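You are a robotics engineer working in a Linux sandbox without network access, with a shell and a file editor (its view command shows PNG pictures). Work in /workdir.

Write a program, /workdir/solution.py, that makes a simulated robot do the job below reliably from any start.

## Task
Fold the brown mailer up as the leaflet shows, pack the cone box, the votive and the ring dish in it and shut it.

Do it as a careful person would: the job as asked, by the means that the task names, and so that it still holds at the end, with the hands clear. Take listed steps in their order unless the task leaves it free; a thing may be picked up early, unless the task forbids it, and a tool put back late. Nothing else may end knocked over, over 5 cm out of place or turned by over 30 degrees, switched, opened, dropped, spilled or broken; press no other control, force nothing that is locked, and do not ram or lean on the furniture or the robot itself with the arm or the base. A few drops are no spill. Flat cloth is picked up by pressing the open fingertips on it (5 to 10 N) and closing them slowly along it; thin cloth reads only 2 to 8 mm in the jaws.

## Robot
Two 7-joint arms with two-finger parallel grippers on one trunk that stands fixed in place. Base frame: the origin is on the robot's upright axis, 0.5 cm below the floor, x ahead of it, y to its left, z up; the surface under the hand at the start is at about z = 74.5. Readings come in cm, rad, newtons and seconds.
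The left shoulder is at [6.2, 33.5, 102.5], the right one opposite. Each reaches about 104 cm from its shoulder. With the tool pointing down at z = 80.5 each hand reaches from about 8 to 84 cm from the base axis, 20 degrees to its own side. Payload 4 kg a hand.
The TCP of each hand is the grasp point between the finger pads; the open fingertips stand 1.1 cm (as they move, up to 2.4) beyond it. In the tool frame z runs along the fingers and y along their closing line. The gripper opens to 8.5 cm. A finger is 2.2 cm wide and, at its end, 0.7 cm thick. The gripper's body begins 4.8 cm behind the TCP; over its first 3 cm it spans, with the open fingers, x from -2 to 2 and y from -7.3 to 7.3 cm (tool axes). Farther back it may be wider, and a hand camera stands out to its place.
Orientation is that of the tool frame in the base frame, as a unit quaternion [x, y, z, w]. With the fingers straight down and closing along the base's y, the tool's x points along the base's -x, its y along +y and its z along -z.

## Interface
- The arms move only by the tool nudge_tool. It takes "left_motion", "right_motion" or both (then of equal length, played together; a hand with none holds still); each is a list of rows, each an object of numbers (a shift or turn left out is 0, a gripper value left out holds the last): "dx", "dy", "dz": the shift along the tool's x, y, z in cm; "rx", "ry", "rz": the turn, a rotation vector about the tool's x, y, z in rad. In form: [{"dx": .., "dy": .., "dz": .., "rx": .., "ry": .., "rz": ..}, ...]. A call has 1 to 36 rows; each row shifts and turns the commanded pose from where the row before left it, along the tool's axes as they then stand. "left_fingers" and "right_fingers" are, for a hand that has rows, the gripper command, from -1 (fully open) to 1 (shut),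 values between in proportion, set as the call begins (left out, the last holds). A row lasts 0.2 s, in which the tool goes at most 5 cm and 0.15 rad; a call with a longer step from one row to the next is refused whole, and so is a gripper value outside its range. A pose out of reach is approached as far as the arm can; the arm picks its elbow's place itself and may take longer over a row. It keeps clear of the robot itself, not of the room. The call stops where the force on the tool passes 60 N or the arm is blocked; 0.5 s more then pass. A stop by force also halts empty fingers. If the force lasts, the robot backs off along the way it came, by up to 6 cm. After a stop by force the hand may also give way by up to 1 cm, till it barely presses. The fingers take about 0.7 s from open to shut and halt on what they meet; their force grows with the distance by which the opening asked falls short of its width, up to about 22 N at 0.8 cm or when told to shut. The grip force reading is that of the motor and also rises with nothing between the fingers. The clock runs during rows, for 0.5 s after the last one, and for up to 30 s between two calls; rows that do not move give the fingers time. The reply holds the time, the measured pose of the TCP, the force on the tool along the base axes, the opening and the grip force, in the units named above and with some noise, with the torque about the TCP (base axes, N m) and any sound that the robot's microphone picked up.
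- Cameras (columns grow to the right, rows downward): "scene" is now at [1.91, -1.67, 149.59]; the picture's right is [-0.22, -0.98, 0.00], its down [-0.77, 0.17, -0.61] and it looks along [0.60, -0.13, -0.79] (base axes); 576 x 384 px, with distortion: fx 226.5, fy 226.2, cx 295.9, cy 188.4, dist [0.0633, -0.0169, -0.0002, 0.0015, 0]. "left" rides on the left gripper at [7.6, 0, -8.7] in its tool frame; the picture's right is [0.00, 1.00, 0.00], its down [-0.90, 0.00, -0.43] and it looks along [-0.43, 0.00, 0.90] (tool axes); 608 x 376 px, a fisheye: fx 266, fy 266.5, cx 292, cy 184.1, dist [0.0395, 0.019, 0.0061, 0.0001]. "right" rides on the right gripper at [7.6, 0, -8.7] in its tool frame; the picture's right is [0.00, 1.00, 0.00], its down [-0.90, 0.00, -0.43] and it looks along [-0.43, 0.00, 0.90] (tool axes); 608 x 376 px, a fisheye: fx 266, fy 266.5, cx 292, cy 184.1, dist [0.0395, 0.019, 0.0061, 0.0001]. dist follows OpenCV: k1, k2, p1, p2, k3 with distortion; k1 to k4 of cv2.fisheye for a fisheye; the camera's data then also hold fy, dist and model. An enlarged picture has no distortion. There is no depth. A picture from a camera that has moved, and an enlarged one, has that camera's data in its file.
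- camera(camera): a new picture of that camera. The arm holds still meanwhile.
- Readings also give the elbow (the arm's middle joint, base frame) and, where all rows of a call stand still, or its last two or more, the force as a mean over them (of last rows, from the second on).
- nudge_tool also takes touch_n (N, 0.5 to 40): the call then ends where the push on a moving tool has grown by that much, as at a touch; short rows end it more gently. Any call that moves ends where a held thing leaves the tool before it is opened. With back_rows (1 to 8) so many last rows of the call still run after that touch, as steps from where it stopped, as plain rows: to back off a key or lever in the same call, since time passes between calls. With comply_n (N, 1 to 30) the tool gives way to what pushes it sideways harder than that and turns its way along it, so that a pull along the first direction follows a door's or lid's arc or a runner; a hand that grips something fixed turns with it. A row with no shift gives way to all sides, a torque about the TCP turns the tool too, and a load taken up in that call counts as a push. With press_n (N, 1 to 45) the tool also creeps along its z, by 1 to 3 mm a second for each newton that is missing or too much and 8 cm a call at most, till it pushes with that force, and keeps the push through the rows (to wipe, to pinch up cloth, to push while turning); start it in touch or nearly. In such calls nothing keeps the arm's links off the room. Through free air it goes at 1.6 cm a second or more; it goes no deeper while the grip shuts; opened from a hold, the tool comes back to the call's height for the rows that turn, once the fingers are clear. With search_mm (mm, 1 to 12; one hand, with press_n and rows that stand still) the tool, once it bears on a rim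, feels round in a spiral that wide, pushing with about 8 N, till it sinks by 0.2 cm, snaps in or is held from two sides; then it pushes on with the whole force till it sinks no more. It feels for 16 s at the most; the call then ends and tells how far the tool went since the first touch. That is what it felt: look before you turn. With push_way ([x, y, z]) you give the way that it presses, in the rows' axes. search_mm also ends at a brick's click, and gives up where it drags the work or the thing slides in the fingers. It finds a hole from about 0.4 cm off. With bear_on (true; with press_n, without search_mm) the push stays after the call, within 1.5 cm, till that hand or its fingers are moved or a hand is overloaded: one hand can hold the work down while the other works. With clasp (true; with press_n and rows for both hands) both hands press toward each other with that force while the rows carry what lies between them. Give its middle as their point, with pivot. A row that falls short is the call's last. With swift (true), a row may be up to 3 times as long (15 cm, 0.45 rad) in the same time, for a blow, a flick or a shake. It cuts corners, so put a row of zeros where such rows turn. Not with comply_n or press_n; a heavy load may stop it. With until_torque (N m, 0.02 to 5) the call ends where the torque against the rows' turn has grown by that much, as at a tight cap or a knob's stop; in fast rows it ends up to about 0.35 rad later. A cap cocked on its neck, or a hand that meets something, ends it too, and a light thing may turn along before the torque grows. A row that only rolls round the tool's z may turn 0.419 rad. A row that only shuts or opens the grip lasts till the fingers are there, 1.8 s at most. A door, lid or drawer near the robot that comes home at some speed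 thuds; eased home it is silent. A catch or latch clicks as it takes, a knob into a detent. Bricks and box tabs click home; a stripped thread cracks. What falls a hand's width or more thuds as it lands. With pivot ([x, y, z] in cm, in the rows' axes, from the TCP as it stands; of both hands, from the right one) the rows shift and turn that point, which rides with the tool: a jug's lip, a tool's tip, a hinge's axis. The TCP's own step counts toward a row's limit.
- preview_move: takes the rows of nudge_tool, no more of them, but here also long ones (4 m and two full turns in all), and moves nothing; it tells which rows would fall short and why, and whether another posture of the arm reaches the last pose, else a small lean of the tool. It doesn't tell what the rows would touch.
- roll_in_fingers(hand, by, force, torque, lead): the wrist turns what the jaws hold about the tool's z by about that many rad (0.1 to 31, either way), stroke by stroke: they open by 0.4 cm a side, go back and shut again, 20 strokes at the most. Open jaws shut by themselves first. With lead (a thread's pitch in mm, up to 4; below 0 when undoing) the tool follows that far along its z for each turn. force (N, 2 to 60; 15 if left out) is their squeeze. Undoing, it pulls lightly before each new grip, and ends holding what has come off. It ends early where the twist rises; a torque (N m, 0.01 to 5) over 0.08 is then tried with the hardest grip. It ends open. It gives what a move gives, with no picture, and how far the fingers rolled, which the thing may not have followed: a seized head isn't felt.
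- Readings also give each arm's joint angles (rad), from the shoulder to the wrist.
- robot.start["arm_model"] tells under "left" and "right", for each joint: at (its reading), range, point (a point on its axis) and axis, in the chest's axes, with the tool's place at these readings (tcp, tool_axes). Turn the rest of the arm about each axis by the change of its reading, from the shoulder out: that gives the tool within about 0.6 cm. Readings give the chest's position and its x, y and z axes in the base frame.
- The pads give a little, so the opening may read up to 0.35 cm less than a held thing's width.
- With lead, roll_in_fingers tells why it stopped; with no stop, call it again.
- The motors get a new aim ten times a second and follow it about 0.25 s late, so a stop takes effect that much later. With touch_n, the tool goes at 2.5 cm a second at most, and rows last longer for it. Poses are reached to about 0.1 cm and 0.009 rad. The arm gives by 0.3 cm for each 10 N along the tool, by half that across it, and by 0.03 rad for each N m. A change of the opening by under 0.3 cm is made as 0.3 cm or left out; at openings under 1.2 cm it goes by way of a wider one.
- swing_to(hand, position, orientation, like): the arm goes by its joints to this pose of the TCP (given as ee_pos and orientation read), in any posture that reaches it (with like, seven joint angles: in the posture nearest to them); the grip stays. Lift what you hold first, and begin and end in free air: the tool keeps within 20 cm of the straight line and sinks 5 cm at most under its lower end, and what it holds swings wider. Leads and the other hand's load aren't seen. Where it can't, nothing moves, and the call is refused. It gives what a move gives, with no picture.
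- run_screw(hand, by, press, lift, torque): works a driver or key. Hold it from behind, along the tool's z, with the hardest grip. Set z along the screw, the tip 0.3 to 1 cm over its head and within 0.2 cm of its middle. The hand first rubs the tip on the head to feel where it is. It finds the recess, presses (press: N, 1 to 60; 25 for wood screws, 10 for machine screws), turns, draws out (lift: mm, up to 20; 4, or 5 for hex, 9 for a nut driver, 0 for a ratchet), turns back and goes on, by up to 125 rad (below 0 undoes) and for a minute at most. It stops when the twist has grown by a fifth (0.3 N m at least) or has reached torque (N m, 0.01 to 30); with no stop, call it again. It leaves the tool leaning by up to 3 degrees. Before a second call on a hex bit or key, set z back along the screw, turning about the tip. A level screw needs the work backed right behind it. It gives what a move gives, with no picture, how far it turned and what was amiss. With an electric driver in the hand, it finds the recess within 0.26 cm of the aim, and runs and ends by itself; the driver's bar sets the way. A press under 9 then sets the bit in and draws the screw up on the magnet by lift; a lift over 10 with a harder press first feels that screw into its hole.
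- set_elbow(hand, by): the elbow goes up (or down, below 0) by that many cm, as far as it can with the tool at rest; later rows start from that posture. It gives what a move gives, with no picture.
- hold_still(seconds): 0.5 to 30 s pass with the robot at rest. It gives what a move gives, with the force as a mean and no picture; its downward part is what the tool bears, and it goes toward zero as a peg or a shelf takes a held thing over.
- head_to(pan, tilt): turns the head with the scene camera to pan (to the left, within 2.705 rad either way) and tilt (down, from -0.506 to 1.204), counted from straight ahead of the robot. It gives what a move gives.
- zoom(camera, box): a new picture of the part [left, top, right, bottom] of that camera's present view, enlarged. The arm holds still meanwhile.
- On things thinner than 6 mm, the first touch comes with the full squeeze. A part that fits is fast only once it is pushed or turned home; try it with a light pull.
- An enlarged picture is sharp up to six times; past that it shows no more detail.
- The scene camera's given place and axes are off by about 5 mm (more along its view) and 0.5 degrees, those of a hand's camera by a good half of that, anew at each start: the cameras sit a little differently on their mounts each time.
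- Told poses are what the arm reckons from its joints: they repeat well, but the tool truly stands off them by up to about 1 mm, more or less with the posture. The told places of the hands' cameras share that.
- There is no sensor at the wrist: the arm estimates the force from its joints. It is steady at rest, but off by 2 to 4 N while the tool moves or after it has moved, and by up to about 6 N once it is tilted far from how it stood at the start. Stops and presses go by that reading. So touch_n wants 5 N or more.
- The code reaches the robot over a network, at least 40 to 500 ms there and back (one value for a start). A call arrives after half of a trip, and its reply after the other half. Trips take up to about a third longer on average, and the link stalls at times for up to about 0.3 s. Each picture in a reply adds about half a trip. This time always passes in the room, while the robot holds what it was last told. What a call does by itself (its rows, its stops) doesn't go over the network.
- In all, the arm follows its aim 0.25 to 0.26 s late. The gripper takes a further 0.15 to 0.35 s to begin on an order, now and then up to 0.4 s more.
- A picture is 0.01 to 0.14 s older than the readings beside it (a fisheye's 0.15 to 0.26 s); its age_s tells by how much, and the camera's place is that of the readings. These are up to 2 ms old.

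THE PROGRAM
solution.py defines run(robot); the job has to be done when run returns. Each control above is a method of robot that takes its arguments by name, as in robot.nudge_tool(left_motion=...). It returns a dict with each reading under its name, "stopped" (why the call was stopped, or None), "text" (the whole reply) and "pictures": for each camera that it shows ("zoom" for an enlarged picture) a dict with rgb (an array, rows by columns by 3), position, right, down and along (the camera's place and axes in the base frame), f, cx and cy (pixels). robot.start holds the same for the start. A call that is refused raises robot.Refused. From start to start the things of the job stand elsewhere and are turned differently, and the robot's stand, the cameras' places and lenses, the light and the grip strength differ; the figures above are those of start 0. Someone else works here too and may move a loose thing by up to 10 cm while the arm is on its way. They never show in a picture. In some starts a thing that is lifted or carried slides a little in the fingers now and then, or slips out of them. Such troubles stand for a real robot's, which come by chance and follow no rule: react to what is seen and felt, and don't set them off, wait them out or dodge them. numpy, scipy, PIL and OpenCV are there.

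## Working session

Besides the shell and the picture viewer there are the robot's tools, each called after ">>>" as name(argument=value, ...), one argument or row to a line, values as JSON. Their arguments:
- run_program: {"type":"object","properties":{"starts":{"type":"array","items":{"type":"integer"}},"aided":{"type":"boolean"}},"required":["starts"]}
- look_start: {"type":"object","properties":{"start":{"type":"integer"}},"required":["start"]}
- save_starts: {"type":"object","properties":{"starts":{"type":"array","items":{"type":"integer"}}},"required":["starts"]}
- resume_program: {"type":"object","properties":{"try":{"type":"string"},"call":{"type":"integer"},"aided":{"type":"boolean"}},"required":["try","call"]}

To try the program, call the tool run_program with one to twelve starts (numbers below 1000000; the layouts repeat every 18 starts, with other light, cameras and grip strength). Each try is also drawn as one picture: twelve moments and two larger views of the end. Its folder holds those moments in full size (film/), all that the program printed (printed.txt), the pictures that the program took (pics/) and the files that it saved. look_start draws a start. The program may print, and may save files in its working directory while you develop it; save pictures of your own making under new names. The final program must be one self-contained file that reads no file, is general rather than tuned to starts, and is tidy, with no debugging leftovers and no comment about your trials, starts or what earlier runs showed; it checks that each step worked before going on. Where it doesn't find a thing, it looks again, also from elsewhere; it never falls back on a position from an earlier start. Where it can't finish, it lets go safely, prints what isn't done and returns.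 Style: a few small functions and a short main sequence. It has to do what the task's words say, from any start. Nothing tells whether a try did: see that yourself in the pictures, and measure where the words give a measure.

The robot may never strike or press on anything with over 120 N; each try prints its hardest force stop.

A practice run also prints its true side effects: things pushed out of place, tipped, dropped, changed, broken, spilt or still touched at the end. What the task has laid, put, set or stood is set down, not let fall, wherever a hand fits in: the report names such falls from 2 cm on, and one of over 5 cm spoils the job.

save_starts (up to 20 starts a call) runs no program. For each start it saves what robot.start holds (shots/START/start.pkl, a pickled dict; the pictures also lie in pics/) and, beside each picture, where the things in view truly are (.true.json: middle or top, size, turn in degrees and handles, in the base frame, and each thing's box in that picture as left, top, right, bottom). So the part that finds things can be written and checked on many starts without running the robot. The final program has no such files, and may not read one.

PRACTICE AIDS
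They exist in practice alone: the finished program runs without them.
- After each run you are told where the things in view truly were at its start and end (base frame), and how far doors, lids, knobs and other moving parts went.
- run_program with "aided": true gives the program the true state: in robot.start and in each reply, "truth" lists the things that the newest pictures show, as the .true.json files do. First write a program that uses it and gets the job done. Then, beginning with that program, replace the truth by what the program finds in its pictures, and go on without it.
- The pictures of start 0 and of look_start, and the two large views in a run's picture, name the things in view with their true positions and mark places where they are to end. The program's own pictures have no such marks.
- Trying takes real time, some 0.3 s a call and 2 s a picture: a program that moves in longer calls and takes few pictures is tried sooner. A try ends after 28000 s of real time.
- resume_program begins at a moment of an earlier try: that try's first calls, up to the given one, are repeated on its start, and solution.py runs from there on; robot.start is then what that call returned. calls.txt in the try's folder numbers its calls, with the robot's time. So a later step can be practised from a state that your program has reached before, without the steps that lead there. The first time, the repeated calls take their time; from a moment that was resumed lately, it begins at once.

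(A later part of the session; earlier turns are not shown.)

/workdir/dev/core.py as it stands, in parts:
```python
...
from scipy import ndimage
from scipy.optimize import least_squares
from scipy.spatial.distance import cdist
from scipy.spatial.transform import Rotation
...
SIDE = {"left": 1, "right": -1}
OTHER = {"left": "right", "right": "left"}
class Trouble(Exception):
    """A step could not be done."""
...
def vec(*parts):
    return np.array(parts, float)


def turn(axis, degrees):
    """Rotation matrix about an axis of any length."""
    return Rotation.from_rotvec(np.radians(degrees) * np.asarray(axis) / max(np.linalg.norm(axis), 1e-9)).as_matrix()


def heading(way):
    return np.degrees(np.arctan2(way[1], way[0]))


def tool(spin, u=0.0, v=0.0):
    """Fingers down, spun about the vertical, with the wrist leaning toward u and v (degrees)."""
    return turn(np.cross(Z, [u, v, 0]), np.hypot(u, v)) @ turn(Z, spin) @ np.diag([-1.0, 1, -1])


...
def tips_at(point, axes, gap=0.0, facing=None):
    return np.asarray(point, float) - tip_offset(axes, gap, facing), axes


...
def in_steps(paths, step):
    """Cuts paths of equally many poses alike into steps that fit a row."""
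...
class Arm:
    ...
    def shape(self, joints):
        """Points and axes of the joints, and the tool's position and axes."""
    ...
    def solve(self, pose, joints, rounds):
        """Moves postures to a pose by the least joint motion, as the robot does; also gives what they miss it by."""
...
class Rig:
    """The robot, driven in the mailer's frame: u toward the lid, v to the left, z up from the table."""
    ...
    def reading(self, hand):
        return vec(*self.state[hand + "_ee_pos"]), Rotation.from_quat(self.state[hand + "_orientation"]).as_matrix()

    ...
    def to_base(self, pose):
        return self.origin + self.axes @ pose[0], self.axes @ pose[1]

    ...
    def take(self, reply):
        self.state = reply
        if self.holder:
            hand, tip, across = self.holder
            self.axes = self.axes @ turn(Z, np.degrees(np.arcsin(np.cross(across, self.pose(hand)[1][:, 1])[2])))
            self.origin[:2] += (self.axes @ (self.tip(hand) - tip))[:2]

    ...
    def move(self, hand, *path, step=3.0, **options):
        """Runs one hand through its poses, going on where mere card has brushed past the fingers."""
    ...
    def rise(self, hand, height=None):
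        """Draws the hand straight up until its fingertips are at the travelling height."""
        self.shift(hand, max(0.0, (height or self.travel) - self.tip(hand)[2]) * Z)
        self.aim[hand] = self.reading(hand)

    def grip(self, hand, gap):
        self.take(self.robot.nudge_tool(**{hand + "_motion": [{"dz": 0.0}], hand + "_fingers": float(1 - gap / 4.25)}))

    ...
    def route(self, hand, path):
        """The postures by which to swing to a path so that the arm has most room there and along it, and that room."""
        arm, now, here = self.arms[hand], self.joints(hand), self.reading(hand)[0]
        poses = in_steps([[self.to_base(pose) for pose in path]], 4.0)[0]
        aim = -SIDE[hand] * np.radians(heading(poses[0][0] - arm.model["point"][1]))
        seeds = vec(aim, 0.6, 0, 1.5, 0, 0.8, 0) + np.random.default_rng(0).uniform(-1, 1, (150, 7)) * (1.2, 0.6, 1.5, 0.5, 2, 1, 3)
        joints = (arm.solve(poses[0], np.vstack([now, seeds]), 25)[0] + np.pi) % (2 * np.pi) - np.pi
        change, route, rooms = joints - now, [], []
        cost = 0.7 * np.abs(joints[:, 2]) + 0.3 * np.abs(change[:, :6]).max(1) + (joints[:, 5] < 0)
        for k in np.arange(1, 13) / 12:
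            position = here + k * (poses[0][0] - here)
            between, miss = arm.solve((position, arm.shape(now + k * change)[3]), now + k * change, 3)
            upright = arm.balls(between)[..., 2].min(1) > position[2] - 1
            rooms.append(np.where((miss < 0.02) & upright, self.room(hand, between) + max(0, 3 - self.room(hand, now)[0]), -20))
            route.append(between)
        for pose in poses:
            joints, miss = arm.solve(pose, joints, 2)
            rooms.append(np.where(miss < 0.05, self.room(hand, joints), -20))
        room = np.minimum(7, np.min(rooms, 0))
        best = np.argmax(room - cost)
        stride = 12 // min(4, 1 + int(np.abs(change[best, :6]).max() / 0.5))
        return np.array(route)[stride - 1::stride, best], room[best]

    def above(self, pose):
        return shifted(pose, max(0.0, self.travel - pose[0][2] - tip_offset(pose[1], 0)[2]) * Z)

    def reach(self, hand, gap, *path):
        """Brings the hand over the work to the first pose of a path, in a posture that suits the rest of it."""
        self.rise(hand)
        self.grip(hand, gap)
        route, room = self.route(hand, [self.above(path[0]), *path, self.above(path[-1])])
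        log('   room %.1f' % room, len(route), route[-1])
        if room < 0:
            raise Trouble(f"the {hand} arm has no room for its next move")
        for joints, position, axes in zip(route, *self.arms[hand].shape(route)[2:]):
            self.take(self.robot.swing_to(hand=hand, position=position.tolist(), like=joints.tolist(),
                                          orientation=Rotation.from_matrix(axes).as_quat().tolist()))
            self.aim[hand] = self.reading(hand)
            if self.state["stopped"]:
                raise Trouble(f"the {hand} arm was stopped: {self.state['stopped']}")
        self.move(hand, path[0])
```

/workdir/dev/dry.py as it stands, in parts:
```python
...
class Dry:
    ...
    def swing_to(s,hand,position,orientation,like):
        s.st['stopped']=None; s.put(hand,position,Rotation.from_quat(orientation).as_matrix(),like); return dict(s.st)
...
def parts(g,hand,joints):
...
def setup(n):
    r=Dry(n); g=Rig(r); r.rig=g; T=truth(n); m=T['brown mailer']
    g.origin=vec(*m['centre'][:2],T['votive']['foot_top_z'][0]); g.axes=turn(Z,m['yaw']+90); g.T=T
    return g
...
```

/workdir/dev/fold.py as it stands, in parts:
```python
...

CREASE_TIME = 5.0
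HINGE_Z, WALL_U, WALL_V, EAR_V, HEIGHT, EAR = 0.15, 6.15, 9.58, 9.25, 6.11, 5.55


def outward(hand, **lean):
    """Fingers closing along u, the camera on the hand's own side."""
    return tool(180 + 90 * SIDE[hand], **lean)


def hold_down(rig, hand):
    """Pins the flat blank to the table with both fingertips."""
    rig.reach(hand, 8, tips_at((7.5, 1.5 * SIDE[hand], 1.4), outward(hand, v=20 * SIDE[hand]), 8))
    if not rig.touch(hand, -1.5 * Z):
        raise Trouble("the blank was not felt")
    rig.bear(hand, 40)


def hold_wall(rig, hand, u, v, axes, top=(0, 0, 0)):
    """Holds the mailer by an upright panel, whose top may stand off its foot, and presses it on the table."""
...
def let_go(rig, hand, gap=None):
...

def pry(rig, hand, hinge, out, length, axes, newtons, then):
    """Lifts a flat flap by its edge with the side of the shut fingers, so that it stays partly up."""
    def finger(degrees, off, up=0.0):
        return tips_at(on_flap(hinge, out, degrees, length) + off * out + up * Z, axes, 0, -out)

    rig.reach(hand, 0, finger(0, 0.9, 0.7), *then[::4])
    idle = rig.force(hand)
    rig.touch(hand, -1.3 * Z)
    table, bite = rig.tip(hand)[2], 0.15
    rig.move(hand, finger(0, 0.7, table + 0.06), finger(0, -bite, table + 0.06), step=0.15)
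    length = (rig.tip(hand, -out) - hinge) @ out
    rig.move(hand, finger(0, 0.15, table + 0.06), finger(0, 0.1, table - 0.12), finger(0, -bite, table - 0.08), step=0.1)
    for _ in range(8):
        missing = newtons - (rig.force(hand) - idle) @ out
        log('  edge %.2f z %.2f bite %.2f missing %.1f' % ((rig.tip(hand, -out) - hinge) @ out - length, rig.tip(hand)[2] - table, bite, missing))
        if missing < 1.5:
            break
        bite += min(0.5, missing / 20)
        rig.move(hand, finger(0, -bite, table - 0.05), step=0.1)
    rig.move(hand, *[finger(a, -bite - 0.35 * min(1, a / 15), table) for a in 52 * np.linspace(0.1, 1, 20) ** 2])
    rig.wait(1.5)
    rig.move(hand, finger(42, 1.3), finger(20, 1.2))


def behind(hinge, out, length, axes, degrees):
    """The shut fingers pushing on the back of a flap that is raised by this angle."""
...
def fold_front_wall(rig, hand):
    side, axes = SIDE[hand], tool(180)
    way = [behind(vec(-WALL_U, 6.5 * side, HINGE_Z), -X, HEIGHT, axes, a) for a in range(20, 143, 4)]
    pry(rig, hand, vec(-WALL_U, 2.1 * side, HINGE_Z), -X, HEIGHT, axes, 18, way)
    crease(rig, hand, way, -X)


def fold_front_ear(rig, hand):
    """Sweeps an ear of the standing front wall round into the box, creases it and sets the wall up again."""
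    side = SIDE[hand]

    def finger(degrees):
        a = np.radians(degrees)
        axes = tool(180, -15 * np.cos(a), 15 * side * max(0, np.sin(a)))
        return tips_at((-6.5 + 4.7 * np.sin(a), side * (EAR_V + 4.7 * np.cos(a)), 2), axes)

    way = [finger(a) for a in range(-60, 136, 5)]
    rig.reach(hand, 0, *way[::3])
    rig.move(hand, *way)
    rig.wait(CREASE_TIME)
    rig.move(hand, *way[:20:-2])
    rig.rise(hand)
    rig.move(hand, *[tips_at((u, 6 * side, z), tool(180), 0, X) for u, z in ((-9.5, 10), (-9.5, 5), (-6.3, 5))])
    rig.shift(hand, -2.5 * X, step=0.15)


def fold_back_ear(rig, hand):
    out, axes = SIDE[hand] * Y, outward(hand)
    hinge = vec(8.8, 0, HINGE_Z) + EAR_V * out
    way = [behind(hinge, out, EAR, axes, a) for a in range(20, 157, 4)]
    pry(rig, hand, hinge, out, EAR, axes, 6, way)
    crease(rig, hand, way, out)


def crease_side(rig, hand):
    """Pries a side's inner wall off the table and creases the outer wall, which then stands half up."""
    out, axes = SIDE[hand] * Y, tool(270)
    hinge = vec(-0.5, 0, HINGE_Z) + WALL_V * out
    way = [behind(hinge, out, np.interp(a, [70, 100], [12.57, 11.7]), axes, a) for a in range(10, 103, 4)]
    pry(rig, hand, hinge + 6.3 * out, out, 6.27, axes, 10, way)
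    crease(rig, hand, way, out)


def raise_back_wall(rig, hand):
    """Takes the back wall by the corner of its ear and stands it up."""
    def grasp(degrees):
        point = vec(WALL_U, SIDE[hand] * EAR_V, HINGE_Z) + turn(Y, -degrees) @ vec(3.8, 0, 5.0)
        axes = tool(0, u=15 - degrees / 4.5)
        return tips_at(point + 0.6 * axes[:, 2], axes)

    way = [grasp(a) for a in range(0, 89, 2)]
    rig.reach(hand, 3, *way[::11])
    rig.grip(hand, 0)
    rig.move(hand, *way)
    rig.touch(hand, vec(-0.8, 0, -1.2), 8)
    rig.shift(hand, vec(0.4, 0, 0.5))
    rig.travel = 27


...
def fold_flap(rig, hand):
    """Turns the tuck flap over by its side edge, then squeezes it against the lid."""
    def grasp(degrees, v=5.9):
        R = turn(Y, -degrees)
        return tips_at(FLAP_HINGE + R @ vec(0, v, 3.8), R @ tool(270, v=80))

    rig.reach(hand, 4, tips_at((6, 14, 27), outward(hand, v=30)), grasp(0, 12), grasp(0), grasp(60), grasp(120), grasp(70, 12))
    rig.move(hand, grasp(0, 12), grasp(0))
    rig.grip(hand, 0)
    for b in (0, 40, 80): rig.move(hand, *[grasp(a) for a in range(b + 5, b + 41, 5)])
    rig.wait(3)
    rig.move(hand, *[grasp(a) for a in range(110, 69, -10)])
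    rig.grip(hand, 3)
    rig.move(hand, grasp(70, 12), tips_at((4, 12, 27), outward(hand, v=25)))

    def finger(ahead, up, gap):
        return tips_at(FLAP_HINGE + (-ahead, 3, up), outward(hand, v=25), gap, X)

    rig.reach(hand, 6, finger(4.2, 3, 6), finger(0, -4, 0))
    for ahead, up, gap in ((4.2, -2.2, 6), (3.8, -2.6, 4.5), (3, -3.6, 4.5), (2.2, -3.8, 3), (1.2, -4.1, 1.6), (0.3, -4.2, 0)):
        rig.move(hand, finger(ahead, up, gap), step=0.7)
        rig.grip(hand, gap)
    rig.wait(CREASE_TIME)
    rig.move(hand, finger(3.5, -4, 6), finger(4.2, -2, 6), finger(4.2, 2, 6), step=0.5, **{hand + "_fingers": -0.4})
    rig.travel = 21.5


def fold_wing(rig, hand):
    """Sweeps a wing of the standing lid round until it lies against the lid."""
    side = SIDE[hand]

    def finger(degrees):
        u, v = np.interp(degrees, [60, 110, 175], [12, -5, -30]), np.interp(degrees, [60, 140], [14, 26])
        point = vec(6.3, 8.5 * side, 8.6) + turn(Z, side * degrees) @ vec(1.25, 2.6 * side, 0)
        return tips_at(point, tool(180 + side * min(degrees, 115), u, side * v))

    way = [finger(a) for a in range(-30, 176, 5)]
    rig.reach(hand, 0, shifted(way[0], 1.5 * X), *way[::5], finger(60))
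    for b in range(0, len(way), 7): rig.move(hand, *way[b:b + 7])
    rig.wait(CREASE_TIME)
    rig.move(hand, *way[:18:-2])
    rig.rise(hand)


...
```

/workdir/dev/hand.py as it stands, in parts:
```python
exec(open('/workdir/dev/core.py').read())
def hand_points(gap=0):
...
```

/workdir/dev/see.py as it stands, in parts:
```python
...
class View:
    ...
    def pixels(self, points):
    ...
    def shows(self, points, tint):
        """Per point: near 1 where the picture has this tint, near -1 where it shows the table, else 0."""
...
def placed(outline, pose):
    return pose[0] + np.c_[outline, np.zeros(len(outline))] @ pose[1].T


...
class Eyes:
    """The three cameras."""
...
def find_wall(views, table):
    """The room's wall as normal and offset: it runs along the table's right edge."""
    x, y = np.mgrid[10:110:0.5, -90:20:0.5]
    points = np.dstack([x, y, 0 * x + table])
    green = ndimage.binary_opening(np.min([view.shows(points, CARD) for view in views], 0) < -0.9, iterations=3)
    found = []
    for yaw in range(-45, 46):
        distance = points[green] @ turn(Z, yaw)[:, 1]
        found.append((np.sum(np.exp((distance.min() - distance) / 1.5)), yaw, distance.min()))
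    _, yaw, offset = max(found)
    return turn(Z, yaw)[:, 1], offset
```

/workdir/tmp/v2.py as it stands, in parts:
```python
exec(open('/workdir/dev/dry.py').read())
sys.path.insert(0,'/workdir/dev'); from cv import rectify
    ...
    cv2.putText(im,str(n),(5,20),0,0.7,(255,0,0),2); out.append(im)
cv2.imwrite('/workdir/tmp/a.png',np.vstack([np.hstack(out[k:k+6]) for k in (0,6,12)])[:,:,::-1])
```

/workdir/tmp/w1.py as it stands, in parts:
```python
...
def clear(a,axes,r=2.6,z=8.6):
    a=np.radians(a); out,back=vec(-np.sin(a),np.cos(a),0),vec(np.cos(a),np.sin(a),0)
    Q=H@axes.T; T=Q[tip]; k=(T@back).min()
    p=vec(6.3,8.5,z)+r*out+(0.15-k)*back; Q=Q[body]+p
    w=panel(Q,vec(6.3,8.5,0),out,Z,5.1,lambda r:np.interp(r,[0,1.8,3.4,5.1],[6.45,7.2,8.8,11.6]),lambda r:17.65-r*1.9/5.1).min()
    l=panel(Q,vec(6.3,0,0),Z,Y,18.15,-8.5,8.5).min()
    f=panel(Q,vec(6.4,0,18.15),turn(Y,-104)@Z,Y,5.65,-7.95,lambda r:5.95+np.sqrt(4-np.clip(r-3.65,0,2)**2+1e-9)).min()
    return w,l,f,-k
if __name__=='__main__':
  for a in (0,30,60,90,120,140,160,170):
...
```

```bash
cd /workdir && cat > tmp/d3.py <<'E'
exec(open('/workdir/dev/dry.py').read())
import traceback
R=[]
def reach(self, hand, gap, *path):
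    self.rise(hand); self.grip(hand, gap)
    full=[self.above(path[0]), *path, self.above(path[-1])]
    route, room = self.route(hand, full)
    if room<THR:
        name=traceback.extract_stack()[-2].name; arm=self.arms[hand]; q=route[-1:]; W=[(v if not isinstance(v,tuple) else v[0],'S'+k,v) for j in route for k,v in parts(self,hand,j[None]).items()]
        for pose in in_steps([[self.to_base(p) for p in full]],4.0)[0]:
            q,m=arm.solve(pose,q,2); W+=[(v if not isinstance(v,tuple) else v[0],k,v) for k,v in parts(self,hand,q).items()]+([(-20,'miss',m[0].round(2))] if m[0]>0.05 else [])
        R.append(f"{name}.{hand[0]} {room:.1f} {min(W,key=lambda w:w[0])[1:]};".replace('.0,',',').replace("'",''))
    for joints, position, axes in zip(route, *self.arms[hand].shape(route)[2:]):
        self.take(self.robot.swing_to(hand=hand, position=position.tolist(), like=joints.tolist(), orientation=Rotation.from_matrix(axes).as_quat().tolist()))
        self.aim[hand] = self.reading(hand)
    self.move(hand, path[0])
Rig.reach=reach; THR=1.5
def park(g,h): g.reach(h,0,tips_at((4,(16 if h=='right' else 24)*SIDE[h],g.travel+2),tool(180,v=(8 if h=='right' else 20)*SIDE[h])))
if __name__=='__main__':
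  for n in range(18):
    g=setup(n); e=Eyes(g); g.wall=find_wall(e.first,g.origin[2]); R.clear()
    for h in SIDE: park(g,h)
    for h in SIDE:
        o=OTHER[h]; hold_down(g,o)
        if h=='left': fold_front_wall(g,h)
        fold_front_ear(g,h); fold_back_ear(g,h); crease_side(g,h); park(g,h); let_go(g,o); park(g,o)
    hold_wall(g,'left',-WALL_U,3,outward('left',v=15),(-1,0,0))
    raise_back_wall(g,'right'); let_go(g,'left',3.5)
    hold_wall(g,'left',2.2,EAR_V,tool(0,u=-12)); let_go(g,'right',3); park(g,'right')
    print(n,g.origin[:2].round(),round(heading(g.axes[:,0])),*R)
E
python3 tmp/d3.py
```

```text
0 [ 47. -16.] 4 pry.l -0.5 (other, (-0.5, 13, 13.0)); pry.r -0.5 (other, (-0.5, 13, 13.0));
1 [ 36. -20.] -38 pry.l -0.5 (other, (-0.5, 13, 13.0)); fold_front_ear.r -10.7 (play, -10.7); pry.r -0.5 (other, (-0.5, 13, 13.0)); pry.r -6.2 (play, -6.2); raise_back_wall.r 0.9 (play, 0.9);
2 [ 40. -21.] -7 pry.l -0.5 (other, (-0.5, 13, 13.0)); fold_front_ear.r -6.4 (play, -6.4); pry.r -0.5 (other, (-0.5, 13, 13.0));
3 [48. -6.] 13 pry.l -0.5 (other, (-0.5, 13, 13.0)); pry.r -0.5 (other, (-0.5, 13, 13.0));
4 [ 46. -16.] -17 pry.l -0.5 (other, (-0.5, 13, 13.0)); fold_front_ear.r -1.7 (play, -1.7); pry.r -0.5 (other, (-0.5, 13, 13.0));
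5 [ 45. -10.] -13 pry.l -0.5 (other, (-0.5, 13, 13.0)); fold_front_ear.r 0.3 (play, 0.3); pry.r -0.5 (other, (-0.5, 13, 13.0));
6 [ 40. -19.] 2 park.r 1.4 (Swall, (1.2, 12.0)); pry.l -9.5 (other, (-8.7, 6, 3.0)); fold_front_ear.l -5.3 (other, (-5.3, 7, 2.0)); pry.l -0.7 (Sother, (-6.3, 7, 3.0)); pry.l -6.6 (other, (-6.6, 7, 3.0)); fold_front_ear.r -4.0 (play, -4.0); pry.r -0.5 (other, (-0.5, 13, 13.0)); pry.r -0.3 (Swall, (-0.3, 13.0)); hold_wall.l -3.9 (other, (-3.9, 7, 3.0)); hold_wall.l 0.4 (other, (0.4, 7, 4.0));
7 [ 47. -19.] -5 pry.l -0.5 (other, (-0.5, 13, 13.0)); fold_front_ear.r 0.2 (play, 0.2); pry.r -0.5 (other, (-0.5, 13, 13.0));
8 [33. -9.] -16 pry.l 0.0 (bar, (0, 13.0)); pry.l -0.5 (other, (-0.5, 13, 13.0)); fold_front_ear.r -7.7 (play, -7.7); pry.r -0.5 (other, (-0.5, 13, 13.0)); pry.r -2.9 (play, -2.9);
9 [43. -7.] -32 pry.l -0.5 (other, (-0.5, 13, 13.0)); fold_front_ear.r 0.7 (play, 0.7); pry.r -0.5 (other, (-0.5, 13, 13.0)); pry.r 1.0 (play, 1.0);
10 [55. 20.] 19 hold_down.r -20.0 (miss, np.float64(0.12)); pry.l 0.3 (other, (0.3, 13, 13.0)); park.r -20.0 (Sbar, (11.6, 0.0)); pry.r -20.0 (miss, np.float64(0.13)); pry.r -20.0 (other, (7.5, 12, 8.0)); raise_back_wall.r -20.0 (play, -20.9); park.r -20.0 (miss, np.float64(0.12));
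11 [43. -7.] 23 pry.l -0.5 (other, (-0.5, 13, 13.0)); pry.r -0.5 (other, (-0.5, 13, 13.0));
12 [56.  2.] 17 pry.l -0.5 (other, (-0.5, 13, 13.0)); pry.r -0.5 (other, (-0.5, 13, 13.0)); raise_back_wall.r -20.0 (play, -34.4);
13 [56.  2.] -7 pry.l -0.5 (other, (-0.5, 13, 13.0)); pry.r -0.5 (other, (-0.5, 13, 13.0));
14 [ 51. -19.] -35 park.l -9.4 (play, 2.8); pry.l -20.0 (other, (4.1, 12, 13.0)); pry.l -20.0 (miss, np.float64(0.15)); pry.l -20.0 (Splay, 8.7); park.l -9.4 (play, 2.8); hold_down.l -20.0 (miss, np.float64(0.07)); pry.r 0.3 (other, (0.3, 13, 13.0)); park.l -20.0 (miss, np.float64(0.06));
15 [ 52. -12.] 16 pry.l -7.8 (other, (-7.8, 8, 4.0)); fold_front_ear.l -9.1 (other, (-9.1, 8, 3.0)); pry.l -0.5 (other, (-0.5, 13, 13.0)); pry.l -0.3 (other, (-0.3, 8, 4.0)); fold_front_ear.r 0.2 (play, 0.2); pry.r -0.5 (other, (-0.5, 13, 13.0));
16 [ 38. -25.] 28 pry.l -5.6 (Sother, (-5.6, 7, 1.0)); fold_front_ear.l 1.0 (Sother, (1, 7, 1.0)); pry.l -0.5 (other, (-0.5, 13, 13.0)); pry.r -0.5 (other, (-0.5, 13, 13.0));
17 [ 44. -16.] -29 pry.l -0.5 (other, (-0.5, 13, 13.0)); fold_front_ear.r -2.4 (play, -2.4); pry.r -0.5 (other, (-0.5, 13, 13.0));
```

```bash
cd /workdir
cat > tmp/v3.py <<'E'
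exec(open('/workdir/dev/dry.py').read())
out=[]
for n in range(18):
    g=setup(n); e=Eyes(g); w=find_wall(e.first,g.origin[2])
    print(n,'wall',round(heading(w[0])-90),round(w[1],1),'dist',round(g.origin@w[0]-w[1]),'shoulder',round(vec(6.2,-33.5,0)@w[0]-w[1]),end=' | ')
    x,y=np.mgrid[105:5:-0.4,45:-75:-0.4]; P=np.dstack([x,y,0*x+g.origin[2]])
    m=np.min([v.shows(P,CARD) for v in e.first],0)<-0.9
    im=np.dstack([m*90,m*200,m*90]).astype(np.uint8); im[np.abs(P@w[0]-w[1])<0.3]=255,0,0
    o=placed(BLANK.outline,(g.origin,g.axes)); cv2.polylines(im,[np.int32(np.c_[45-o[:,1],105-o[:,0]]/0.4)],True,(255,255,0)); cv2.circle(im,(int(50/.4),int(55/.4)),3,(255,255,255),-1)
    cv2.putText(im,str(n),(5,20),0,0.7,(255,0,0),2); out.append(im)
cv2.imwrite('/workdir/tmp/a.png',np.vstack([np.hstack(out[k:k+6]) for k in (0,6,12)])[:,:,::-1])
E
python3 tmp/v3.py
```

```text
0 wall 1 -51.8 dist 35 shoulder 18 | 1 wall -8 -51.6 dist 37 shoulder 19 | 2 wall 2 -56.5 dist 34 shoulder 23 | 3 wall 5 -49.3 dist 39 shoulder 15 | 4 wall -11 -49.8 dist 43 shoulder 18 | 5 wall 0 -50.5 dist 41 shoulder 17 | 6 wall -3 -47.4 dist 30 shoulder 14 | 7 wall -2 -51.2 dist 34 shoulder 18 | 8 wall 0 -48.5 dist 39 shoulder 15 | 9 wall 2 -48.2 dist 40 shoulder 15 | 10 wall 33 -51.1 dist 38 shoulder 20 | 11 wall 13 -51.1 dist 34 shoulder 17 | 12 wall 14 -50.9 dist 39 shoulder 17 | 13 wall 15 -51.4 dist 39 shoulder 17 | 14 wall -6 -48.2 dist 35 shoulder 16 | 15 wall -1 -48.2 dist 37 shoulder 15 | 16 wall -3 -56.2 dist 33 shoulder 23 | 17 wall -8 -48.7 dist 39 shoulder 16 | 
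```

View /workdir/tmp/a.png

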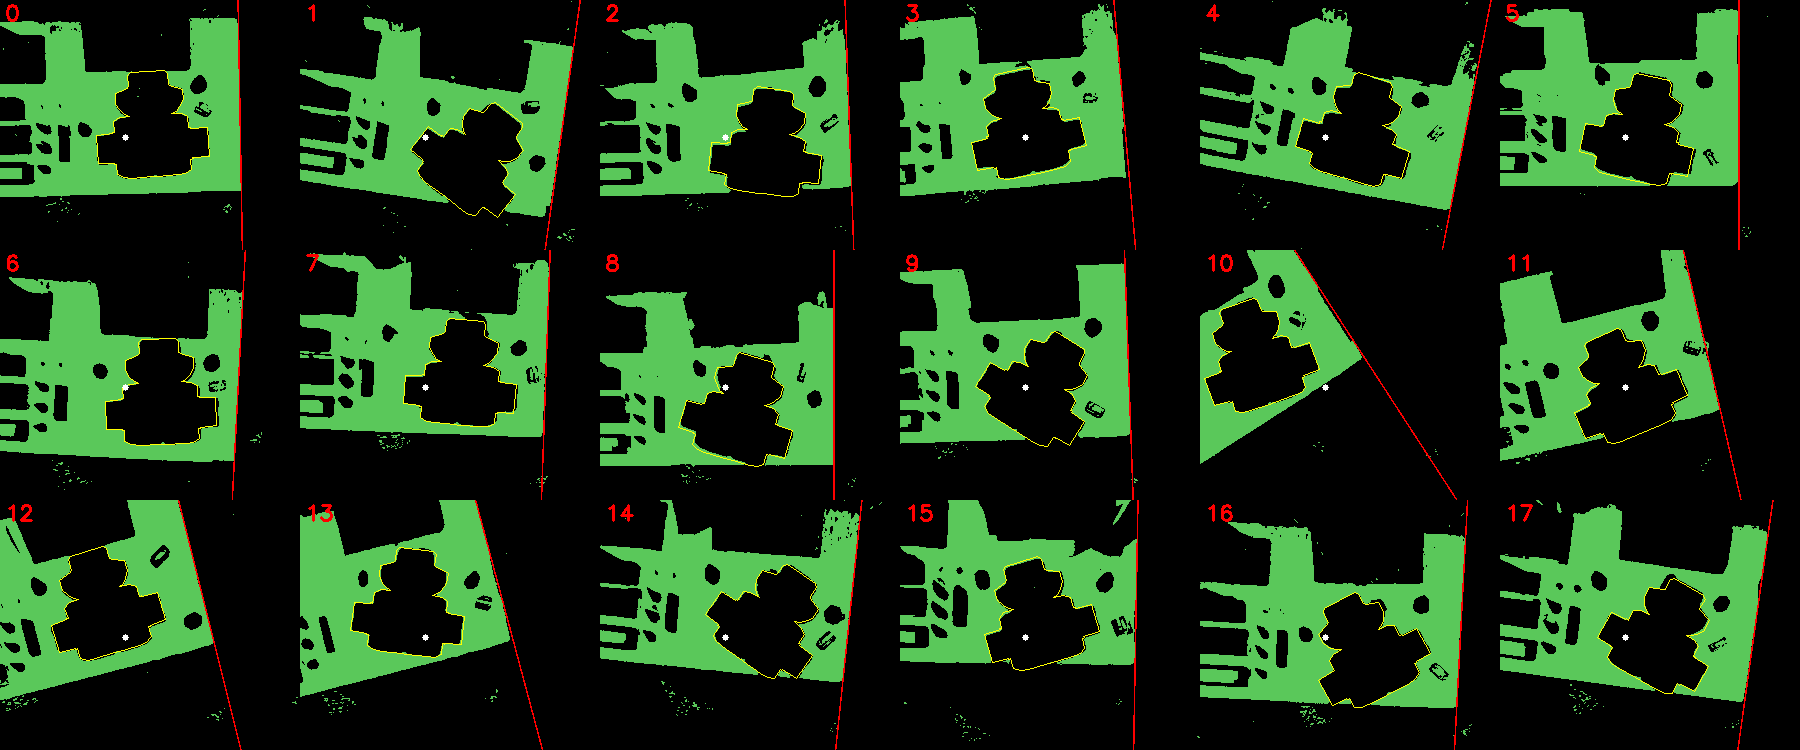

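```bash
cd /workdir && cat > tmp/v4.py <<'E'
exec(open('/workdir/dev/dry.py').read())
out=[]
for n,c in ((0,1),(11,1),(12,2),(7,1),(3,0),(6,0)):
    g=setup(n); e=Eyes(g); w=find_wall(e.first,g.origin[2]); v=e.first[c]; im=v.picture['rgb'].copy()
    im=np.uint8(255*(im/255)**0.7); d=np.cross(w[0],Z)
    for off,z,col in ((0,g.origin[2],(255,0,0)),(0,0.5,(255,255,0)),(-5,0.5,(0,255,255))):
        P=np.array([w[0]*(w[1]+off)+d*t+z*Z for t in range(-10,100,3)])
        for p in v.pixels(P):
            if np.abs(p).max()<2000: cv2.circle(im,(int(p[0]),int(p[1])),1,col,-1)
    out.append(cv2.resize(im,(608,376)))
cv2.imwrite('/workdir/tmp/a.png',np.vstack([np.hstack(out[k:k+3]) for k in (0,3)])[:,:,::-1])
E
python3 tmp/v4.py
```

```text
(no output)
```

View /workdir/tmp/a.png

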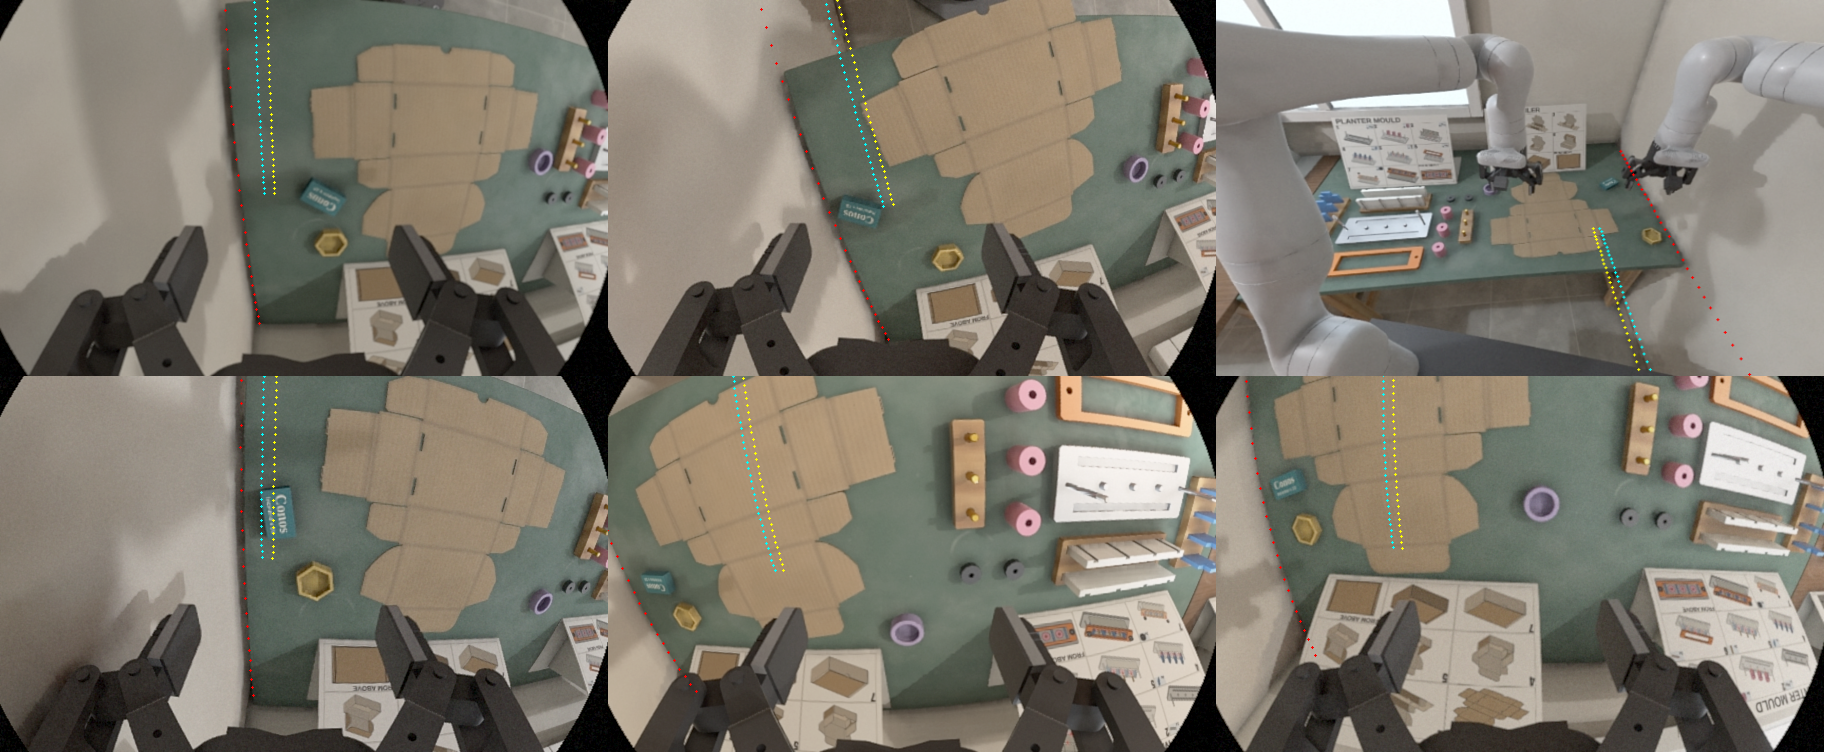

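```bash
cd /workdir && cat > tmp/v4.py <<'E'
exec(open('/workdir/dev/dry.py').read())
out=[];o2=[]
def remap(v,P):
    m=np.float32(v.pixels(P)); return np.uint8(255*(cv2.remap(v.picture['rgb'],m[...,0],m[...,1],cv2.INTER_CUBIC)/255)**0.6)
for n in (10,12,13,3,15,7):
    g=setup(n); e=Eyes(g); w=find_wall(e.first,g.origin[2]); d=np.cross(w[0],Z)
    t,o=np.mgrid[75:30:-0.25,15:-20:-0.25]
    im=remap(e.first[2],w[0]*(w[1]+o[...,None])+d*t[...,None]+0.5*Z); im[::6,60]=255,0,0; im[::6,80]=0,255,255; out.append(im)
    x,y=np.mgrid[0:130:0.5,0:60:0.5]; P=w[0]*(w[1]+y[...,None])+d*x[...,None]+g.origin[2]*Z
    if n in(3,7,15):
        m=np.min([v.shows(P,CARD) for v in e.first],0)<-0.9; foot=np.median([x[m[:,j],0].max() for j in range(34,90) if m[:,j].any()]); print(n,foot)
# leaflet: best lean by agreement of the three views
for n in (0,3,7,16):
    g=setup(n); e=Eyes(g); w=find_wall(e.first,g.origin[2]); d=np.cross(w[0],Z)
    x,y=np.mgrid[0:130:0.5,0:60:0.5]; P=w[0]*(w[1]+y[...,None])+d*x[...,None]+g.origin[2]*Z
    m=np.min([v.shows(P,CARD) for v in e.first],0)<-0.9; foot=np.median([x[m[:,j],0].max() for j in range(44,100) if m[:,j].any()])
    s,y=np.mgrid[40:-2:-0.2,65:10:-0.2]
    if n==0:
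        for c in (2,1,0):
            a=np.radians(25); im=remap(e.first[c],w[0]*(w[1]+y[...,None])+d*(foot+s[...,None]*np.sin(a))+(g.origin[2]+s[...,None]*np.cos(a))*Z); im[::50,::5]=255,0,0; o2.append(cv2.resize(im,(280,210)))
cv2.imwrite('/workdir/tmp/a.png',np.vstack([np.hstack(out),np.hstack(o2)])[:,:,::-1])
E
python3 tmp/v4.py
```

```text
3 79.5
15 89.25
7 80.5
```

View /workdir/tmp/a.png

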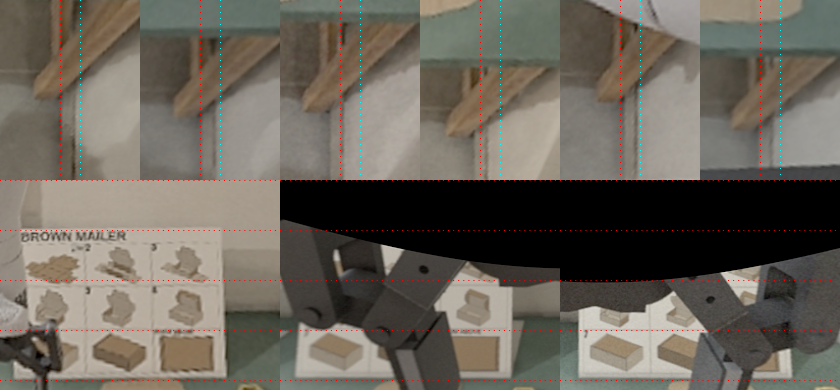

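```bash
cd /workdir
python3 - <<'E'
import re
p='/workdir/dev/core.py'; s=open(p).read()
s=s.replace("from scipy.optimize import least_squares\n","")
s=s.replace("""        poses = in_steps([[self.to_base(pose) for pose in path]], 4.0)[0]
""","""        poses = in_steps([[self.to_base(pose) for pose in (self.above(path[0]), *path, self.above(path[-1]))]], 4.0)[0]
""")
s=s.replace("""        route, room = self.route(hand, [self.above(path[0]), *path, self.above(path[-1])])
""","""        route, room = self.route(hand, path)
""")
s=s.replace("""    def above(self, pose):""","""    def roomy(self, hand, paths):
        \"\"\"The first of several paths that leaves the arm ample room, else the best of them.\"\"\"
        return max(paths, key=lambda path: min(3, self.route(hand, path)[1]))

    def above(self, pose):""")
s=s.replace("""            if self.state["stopped"]:
                raise Trouble(f"the {hand} arm""","""            if "left the tool" not in (self.state["stopped"] or "left the tool"):
                raise Trouble(f"the {hand} arm""")
s=s.replace("""        self.move(hand, path[0])""","""        self.move(hand, self.above(path[0]), path[0])""")
open(p,'w').write(s)
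p='/workdir/dev/see.py'; s=open(p).read()
s=s.replace("return turn(Z, yaw)[:, 1], offset","return turn(Z, yaw)[:, 1], offset - 1")
open(p,'w').write(s)
p='/workdir/dev/fold.py'; s=open(p).read()
s=s.replace("""    rig.reach(hand, 8, tips_at((7.5, 1.5 * SIDE[hand], 1.4), outward(hand, v=20 * SIDE[hand]), 8))
""","""    side = SIDE[hand]
    pins = [[tips_at((7.5, 1.5 * side, 1.4), turn(Z, a * side) @ outward(hand, v=25 * side), 8)] for a in (0, 15, 30)]
    rig.reach(hand, 8, *rig.roomy(hand, pins))
""")
s=s.replace('''def hold_down(rig, hand):''','''def park(rig, hand):
    """Takes a hand aside, from where its camera sees the mailer."""
    side = SIDE[hand]
    places = [[tips_at((u, v * side, rig.travel + 2), tool(180, u, (v - 8) * side))] for v in (22, 18, 14) for u in (0, -8, 8, -14)]
    rig.reach(hand, 0, *rig.roomy(hand, places))


def hold_down(rig, hand):''')
s=s.replace("def fold_front_ear(rig, hand):","def fold_front_ear(rig, hand, spin):")
s=s.replace("axes = tool(180, -15 * np.cos(a)","axes = tool(spin, -15 * np.cos(a)").replace("(u, 6 * side, z), tool(180), 0, X)","(u, 6 * side, z), tool(spin), 0, X)")
s=s.replace("""    out, axes = SIDE[hand] * Y, outward(hand)
    hinge = vec(8.8, 0, HINGE_Z) + EAR_V * out
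    way = [behind(hinge, out, EAR, axes, a) for a in range(20, 157, 4)]
    pry(rig, hand, hinge, out, EAR, axes, 6, way)
""","""    out = SIDE[hand] * Y
    hinge = vec(8.8, 0, HINGE_Z) + EAR_V * out
    way = rig.roomy(hand, [[behind(hinge, out, EAR, outward(hand, u=lean), a) for a in range(20, 157, 4)] for lean in LEANS])
    pry(rig, hand, hinge, out, EAR, 6, way)
""")
s=s.replace("CREASE_TIME = 5.0\n","CREASE_TIME = 5.0\nLEANS = 0, -8, 8, -16, -24, -32\n")
s=s.replace("def pry(rig, hand, hinge, out, length, axes, newtons, then):","def pry(rig, hand, hinge, out, length, newtons, then):")
s=s.replace("+ off * out + up * Z, axes, 0, -out)","+ off * out + up * Z, then[0][1], 0, -out)")
s=s.replace("-X, HEIGHT, axes, 18, way)","-X, HEIGHT, 18, way)").replace("out, 6.27, axes, 10, way)","out, 6.27, 10, way)")
s=s.replace("hinge = vec(-0.5, 0, HINGE_Z) + WALL_V * out","hinge = vec(-1.0, 0, HINGE_Z) + WALL_V * out")
s=s.replace("""    def grasp(degrees):
        point = vec(WALL_U, SIDE[hand] * EAR_V""","""    def grasp(degrees, lean):
        point = vec(WALL_U, SIDE[hand] * EAR_V""").replace("u=15 - degrees / 4.5","u=lean + 15 - degrees / 4.5")
s=s.replace("way = [grasp(a) for a in range(0, 89, 2)]","way = rig.roomy(hand, [[grasp(a, lean) for a in range(0, 89, 2)] for lean in LEANS])")
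s=s.replace("    for b in (0, 40, 80): rig.move(hand, *[grasp(a) for a in range(b + 5, b + 41, 5)])\n","    rig.move(hand, *[grasp(a) for a in range(5, 121, 5)])\n")
s=s.replace("    for b in range(0, len(way), 7): rig.move(hand, *way[b:b + 7])\n","    rig.move(hand, *way)\n")
open(p,'w').write(s)
E
cat > dev/dry2.py <<'E'
exec(open('/workdir/dev/dry.py').read())
import traceback
R=[]; THR=1.5; ROOMS=[]
def reach(self, hand, gap, *path):
    self.rise(hand); self.grip(hand, gap)
    full=[self.above(path[0]), *path, self.above(path[-1])]
    route, room = self.route(hand, path); st=traceback.extract_stack(); name=st[-2].name if st[-2].name!='pry' else st[-3].name
    ROOMS.append((room,name.replace('fold_','')+'.'+hand[0]))
    if room<THR:
        arm=self.arms[hand]; q=route[-1:]; W=[(v if not isinstance(v,tuple) else v[0],'S'+k,v) for j in route for k,v in parts(self,hand,j[None]).items()]
        for pose in in_steps([[self.to_base(p) for p in full]],4.0)[0]:
            q,m=arm.solve(pose,q,2); W+=[(v if not isinstance(v,tuple) else v[0],k,v) for k,v in parts(self,hand,q).items()]+([(-20,'miss',float(m[0].round(2)))] if m[0]>0.05 else [])
        R.append(f"{ROOMS[-1][1]} {room:.1f} {min(W,key=lambda w:w[0])[1:]};".replace('.0,',',').replace("'",''))
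    for joints, position, axes in zip(route, *self.arms[hand].shape(route)[2:]):
        self.take(self.robot.swing_to(hand=hand, position=position.tolist(), like=joints.tolist(), orientation=Rotation.from_matrix(axes).as_quat().tolist()))
        self.aim[hand] = self.reading(hand)
    self.move(hand, path[0])
Rig.reach=reach
E
cat > tmp/d3.py <<'E'
exec(open('/workdir/dev/dry2.py').read())
for n in range(18):
    g=setup(n); e=Eyes(g); g.wall=find_wall(e.first,g.origin[2]); R.clear()
    for h in SIDE: park(g,h)
    hold_down(g,'right'); h='left'
    fold_front_wall(g,h); fold_front_ear(g,h,180); fold_back_ear(g,h); crease_side(g,h); park(g,h); let_go(g,'right'); park(g,'right')
    hold_down(g,'left'); fold_back_ear(g,'right'); park(g,'right'); let_go(g,'left')
    hold_wall(g,'left',-WALL_U,3,outward('left',v=15),(-1,0,0))
    raise_back_wall(g,'right'); let_go(g,'left',3.5)
    hold_wall(g,'left',2.2,EAR_V,tool(0,u=-12)); let_go(g,'right',3); park(g,'right')
    print(n,g.origin[:2].round(),round(heading(g.axes[:,0])),*R)
E
python3 tmp/d3.py
```

```text
0 [ 47. -16.] 4
1 [ 36. -20.] -38 back_ear.r 1.0 (other, (1, 13, 13.0));
2 [ 40. -21.] -7 back_ear.r 1.1 (other, (1.1, 13, 13.0)); hold_wall.l 1.3 (other, (3.3, 15, 14.0));
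3 [48. -6.] 13
4 [ 46. -16.] -17
5 [ 45. -10.] -13
6 [ 40. -19.] 2 back_ear.r 1.0 (play, 1.0);
7 [ 47. -19.] -5
8 [33. -9.] -16 front_wall.l -0.1 (other, (-0.1, 6, 3.0)); back_ear.r 1.0 (other, (1, 13, 13.0));
9 [43. -7.] -32
10 [55. 20.] 19
11 [43. -7.] 23
12 [56.  2.] 17
13 [56.  2.] -7
14 [ 51. -19.] -35
15 [ 52. -12.] 16 front_wall.l -9.3 (Sother, (-9.3, 7, 3.0)); front_ear.l -1.8 (Sother, (-1.8, 7, 3.0)); back_ear.l 1.0 (other, (1, 13, 13.0)); raise_back_wall.r -20.0 (Splay, -1.1);
16 [ 38. -25.] 28 front_wall.l -5.5 (Sother, (-5.5, 7, 1.0)); front_ear.l 1.5 (Sother, (1.5, 7, 1.0)); back_ear.r 0.9 (Swall, (0.9, 7.0)); hold_wall.l -0.5 (Sother, (-0.5, 7, 2.0));
17 [ 44. -16.] -29 back_ear.r 1.1 (other, (1.1, 13, 13.0));
```

```bash
cd /workdir && cat > tmp/d4.py <<'E'
exec(open('/workdir/dev/dry2.py').read())
for n in (0,6,8,15,16):
    g=setup(n); e=Eyes(g); g.wall=find_wall(e.first,g.origin[2]); R.clear()
    def sh(t,h): P=g.arms[h].shape(g.joints(h))[0][0]; print(n,t,h[0],g.joints(h)[0],'elbow',P[3].round(),'wrist',P[5].round())
    sh('start','right')
    for h in SIDE: park(g,h)
    sh('park','right'); hold_down(g,'right'); sh('hold','right'); sh('park','left'); fold_front_wall(g,'left'); sh('fw','left')
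E
python3 tmp/d4.py
```

```text
0 start r [ 0.64  0.42  1.27  1.5  -0.4   1.52 -2.51] elbow [ 21. -23. 141.] wrist [ 46. -41. 139.]
0 park r [-0.17  0.46 -0.    1.8  -0.21  0.94  0.36] elbow [ 24. -37. 140.] wrist [ 48. -40. 120.]
0 hold r [ 0.01  0.85 -0.06  1.69 -0.63  0.71 -1.04] elbow [ 38. -33. 130.] wrist [ 55. -31. 104.]
0 park l [ 0.46  0.47 -0.    1.8  -0.3   0.77 -0.32] elbow [ 23.  25. 140.] wrist [ 45.  14. 120.]
0 fw l [ 0.98  0.66  0.    1.48 -0.    1.   -1.04] elbow [ 21.  12. 136.] wrist [ 35. -10. 119.]
6 start r [-2.29 -0.72 -1.19  1.8  -0.66  1.64 -1.99] elbow [ 24. -11. 134.] wrist [ 37. -40. 135.]
6 park r [-0.76  0.07 -0.58  2.39 -0.17  0.59  0.35] elbow [  8. -35. 144.] wrist [ 28. -37. 120.]
6 hold r [-0.09  0.76 -0.08  1.97 -0.75  0.58 -0.84] elbow [ 35. -36. 133.] wrist [ 48. -34. 104.]
6 park l [ 0.6   0.4  -0.    1.92 -0.31  0.7  -0.41] elbow [ 20.  24. 141.] wrist [ 39.  11. 120.]
6 fw l [ 1.13  0.64  0.01  1.52 -0.01  0.99 -1.15] elbow [ 17.  11. 136.] wrist [ 28. -13. 119.]
8 start r [-2.33 -0.74 -1.32  1.99 -0.72  1.42 -1.92] elbow [ 25. -11. 133.] wrist [ 36. -40. 128.]
8 park r [-2.54 -0.46 -2.15  2.11 -0.64  1.04  0.5 ] elbow [ 21. -21. 140.] wrist [ 39. -36. 119.]
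8 hold r [-2.34 -0.93 -2.23  2.29 -1.68  1.07 -0.48] elbow [ 29.  -7. 127.] wrist [ 36. -26. 103.]
8 park l [ 0.36  0.4   0.01  1.98 -0.36  0.77  0.19] elbow [ 22.  28. 141.] wrist [ 42.  20. 118.]
8 fw l [ 0.97  0.42 -0.11  2.    0.07  0.72 -0.85] elbow [ 16.  19. 141.] wrist [ 24.   0. 117.]
15 start r [-1.87 -0.59 -1.25  2.06 -0.58  1.33 -2.31] elbow [ 12. -10. 137.] wrist [ 33. -32. 129.]
15 park r [-2.8  -0.75 -2.4   1.45 -0.66  1.27  0.81] elbow [ 33. -22. 133.] wrist [ 58. -35. 120.]
15 hold r [-2.64 -1.13 -2.33  1.33 -1.19  1.35 -0.72] elbow [ 39. -13. 120.] wrist [ 63. -24. 104.]
15 park l [ 0.41  0.43  0.01  1.89 -0.31  0.7  -0.45] elbow [ 22.  27. 141.] wrist [ 43.  17. 119.]
15 fw l [ 0.88  0.68 -0.02  1.44  0.01  1.01 -1.18] elbow [ 23.  13. 135.] wrist [ 39.  -9. 118.]
16 start r [ 0.08  0.24  0.65  1.85 -0.16  1.1  -2.51] elbow [ 16. -33. 143.] wrist [ 39. -49. 129.]
16 park r [-0.23  0.8  -0.03  1.19 -0.07  1.41  0.71] elbow [ 35. -40. 132.] wrist [ 64. -45. 119.]
16 hold r [-0.06  0.82 -0.03  1.81 -0.51  0.8  -0.64] elbow [ 37. -35. 131.] wrist [ 52. -35. 104.]
16 park l [ 1.04  0.35 -0.    2.03 -0.02  0.52 -1.51] elbow [ 14.  21. 142.] wrist [ 24.   2. 119.]
16 fw l [ 1.24  0.85 -0.01  1.12  0.01  1.17 -1.73] elbow [ 17.   3. 130.] wrist [ 25. -24. 118.]
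```

```bash
cd /workdir && python3 - <<'E'
p='/workdir/dev/core.py'; s=open(p).read()
s=s.replace("cost = 0.7 * np.abs(joints[:, 2]) + 0.3 * np.abs(change[:, :6]).max(1) + (joints[:, 5] < 0)","cost = np.abs(joints[:, 2] + 0.2) + 0.3 * np.abs(change[:, :6]).max(1) + (joints[:, 5] < 0) + 4 * (joints[:, 1] < 0)")
open(p,'w').write(s)
p='/workdir/dev/fold.py'; s=open(p).read()
s=s.replace("""    side, axes = SIDE[hand], tool(180)
    way = [behind(vec(-WALL_U, 6.5 * side, HINGE_Z), -X, HEIGHT, axes, a)""","""    side = SIDE[hand]
    way = [behind(vec(-WALL_U, 6.5 * side, HINGE_Z), -X, HEIGHT, tool(180, v=10 * side), a)""")
open(p,'w').write(s)
E
python3 tmp/d3.py | grep ';'
```

```text
1 [ 36. -20.] -38 back_ear.r 1.0 (other, (1, 13, 13.0));
2 [ 40. -21.] -7 back_ear.r 1.1 (other, (1.1, 13, 13.0));
3 [48. -6.] 13 front_wall.l 0.1 (Sother, (0.1, 7, 3.0));
6 [ 40. -19.] 2 front_wall.l -7.7 (other, (-7.7, 7, 3.0)); front_ear.l -4.3 (other, (-4.3, 7, 3.0)); back_ear.l 1.0 (other, (1, 13, 13.0)); crease_side.l -8.4 (other, (-8.4, 7, 3.0)); back_ear.r 1.2 (play, 1.4); hold_wall.l -1.0 (other, (-1, 7, 4.0));
8 [33. -9.] -16 front_wall.l 0.6 (bar, (0.6, 13.0)); back_ear.r 1.0 (other, (1, 13, 13.0));
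15 [ 52. -12.] 16 front_wall.l -5.4 (Sother, (-5.4, 7, 3.0)); front_ear.l -1.8 (Sother, (-1.8, 7, 3.0)); back_ear.l 1.0 (other, (1, 13, 13.0)); raise_back_wall.r -20.0 (Splay, 1.1);
16 [ 38. -25.] 28 front_wall.l 0.3 (Sother, (0.3, 7, 1.0)); back_ear.r 0.4 (Swall, (0.4, 7.0));
17 [ 44. -16.] -29 back_ear.r 1.1 (other, (1.1, 13, 13.0));
```

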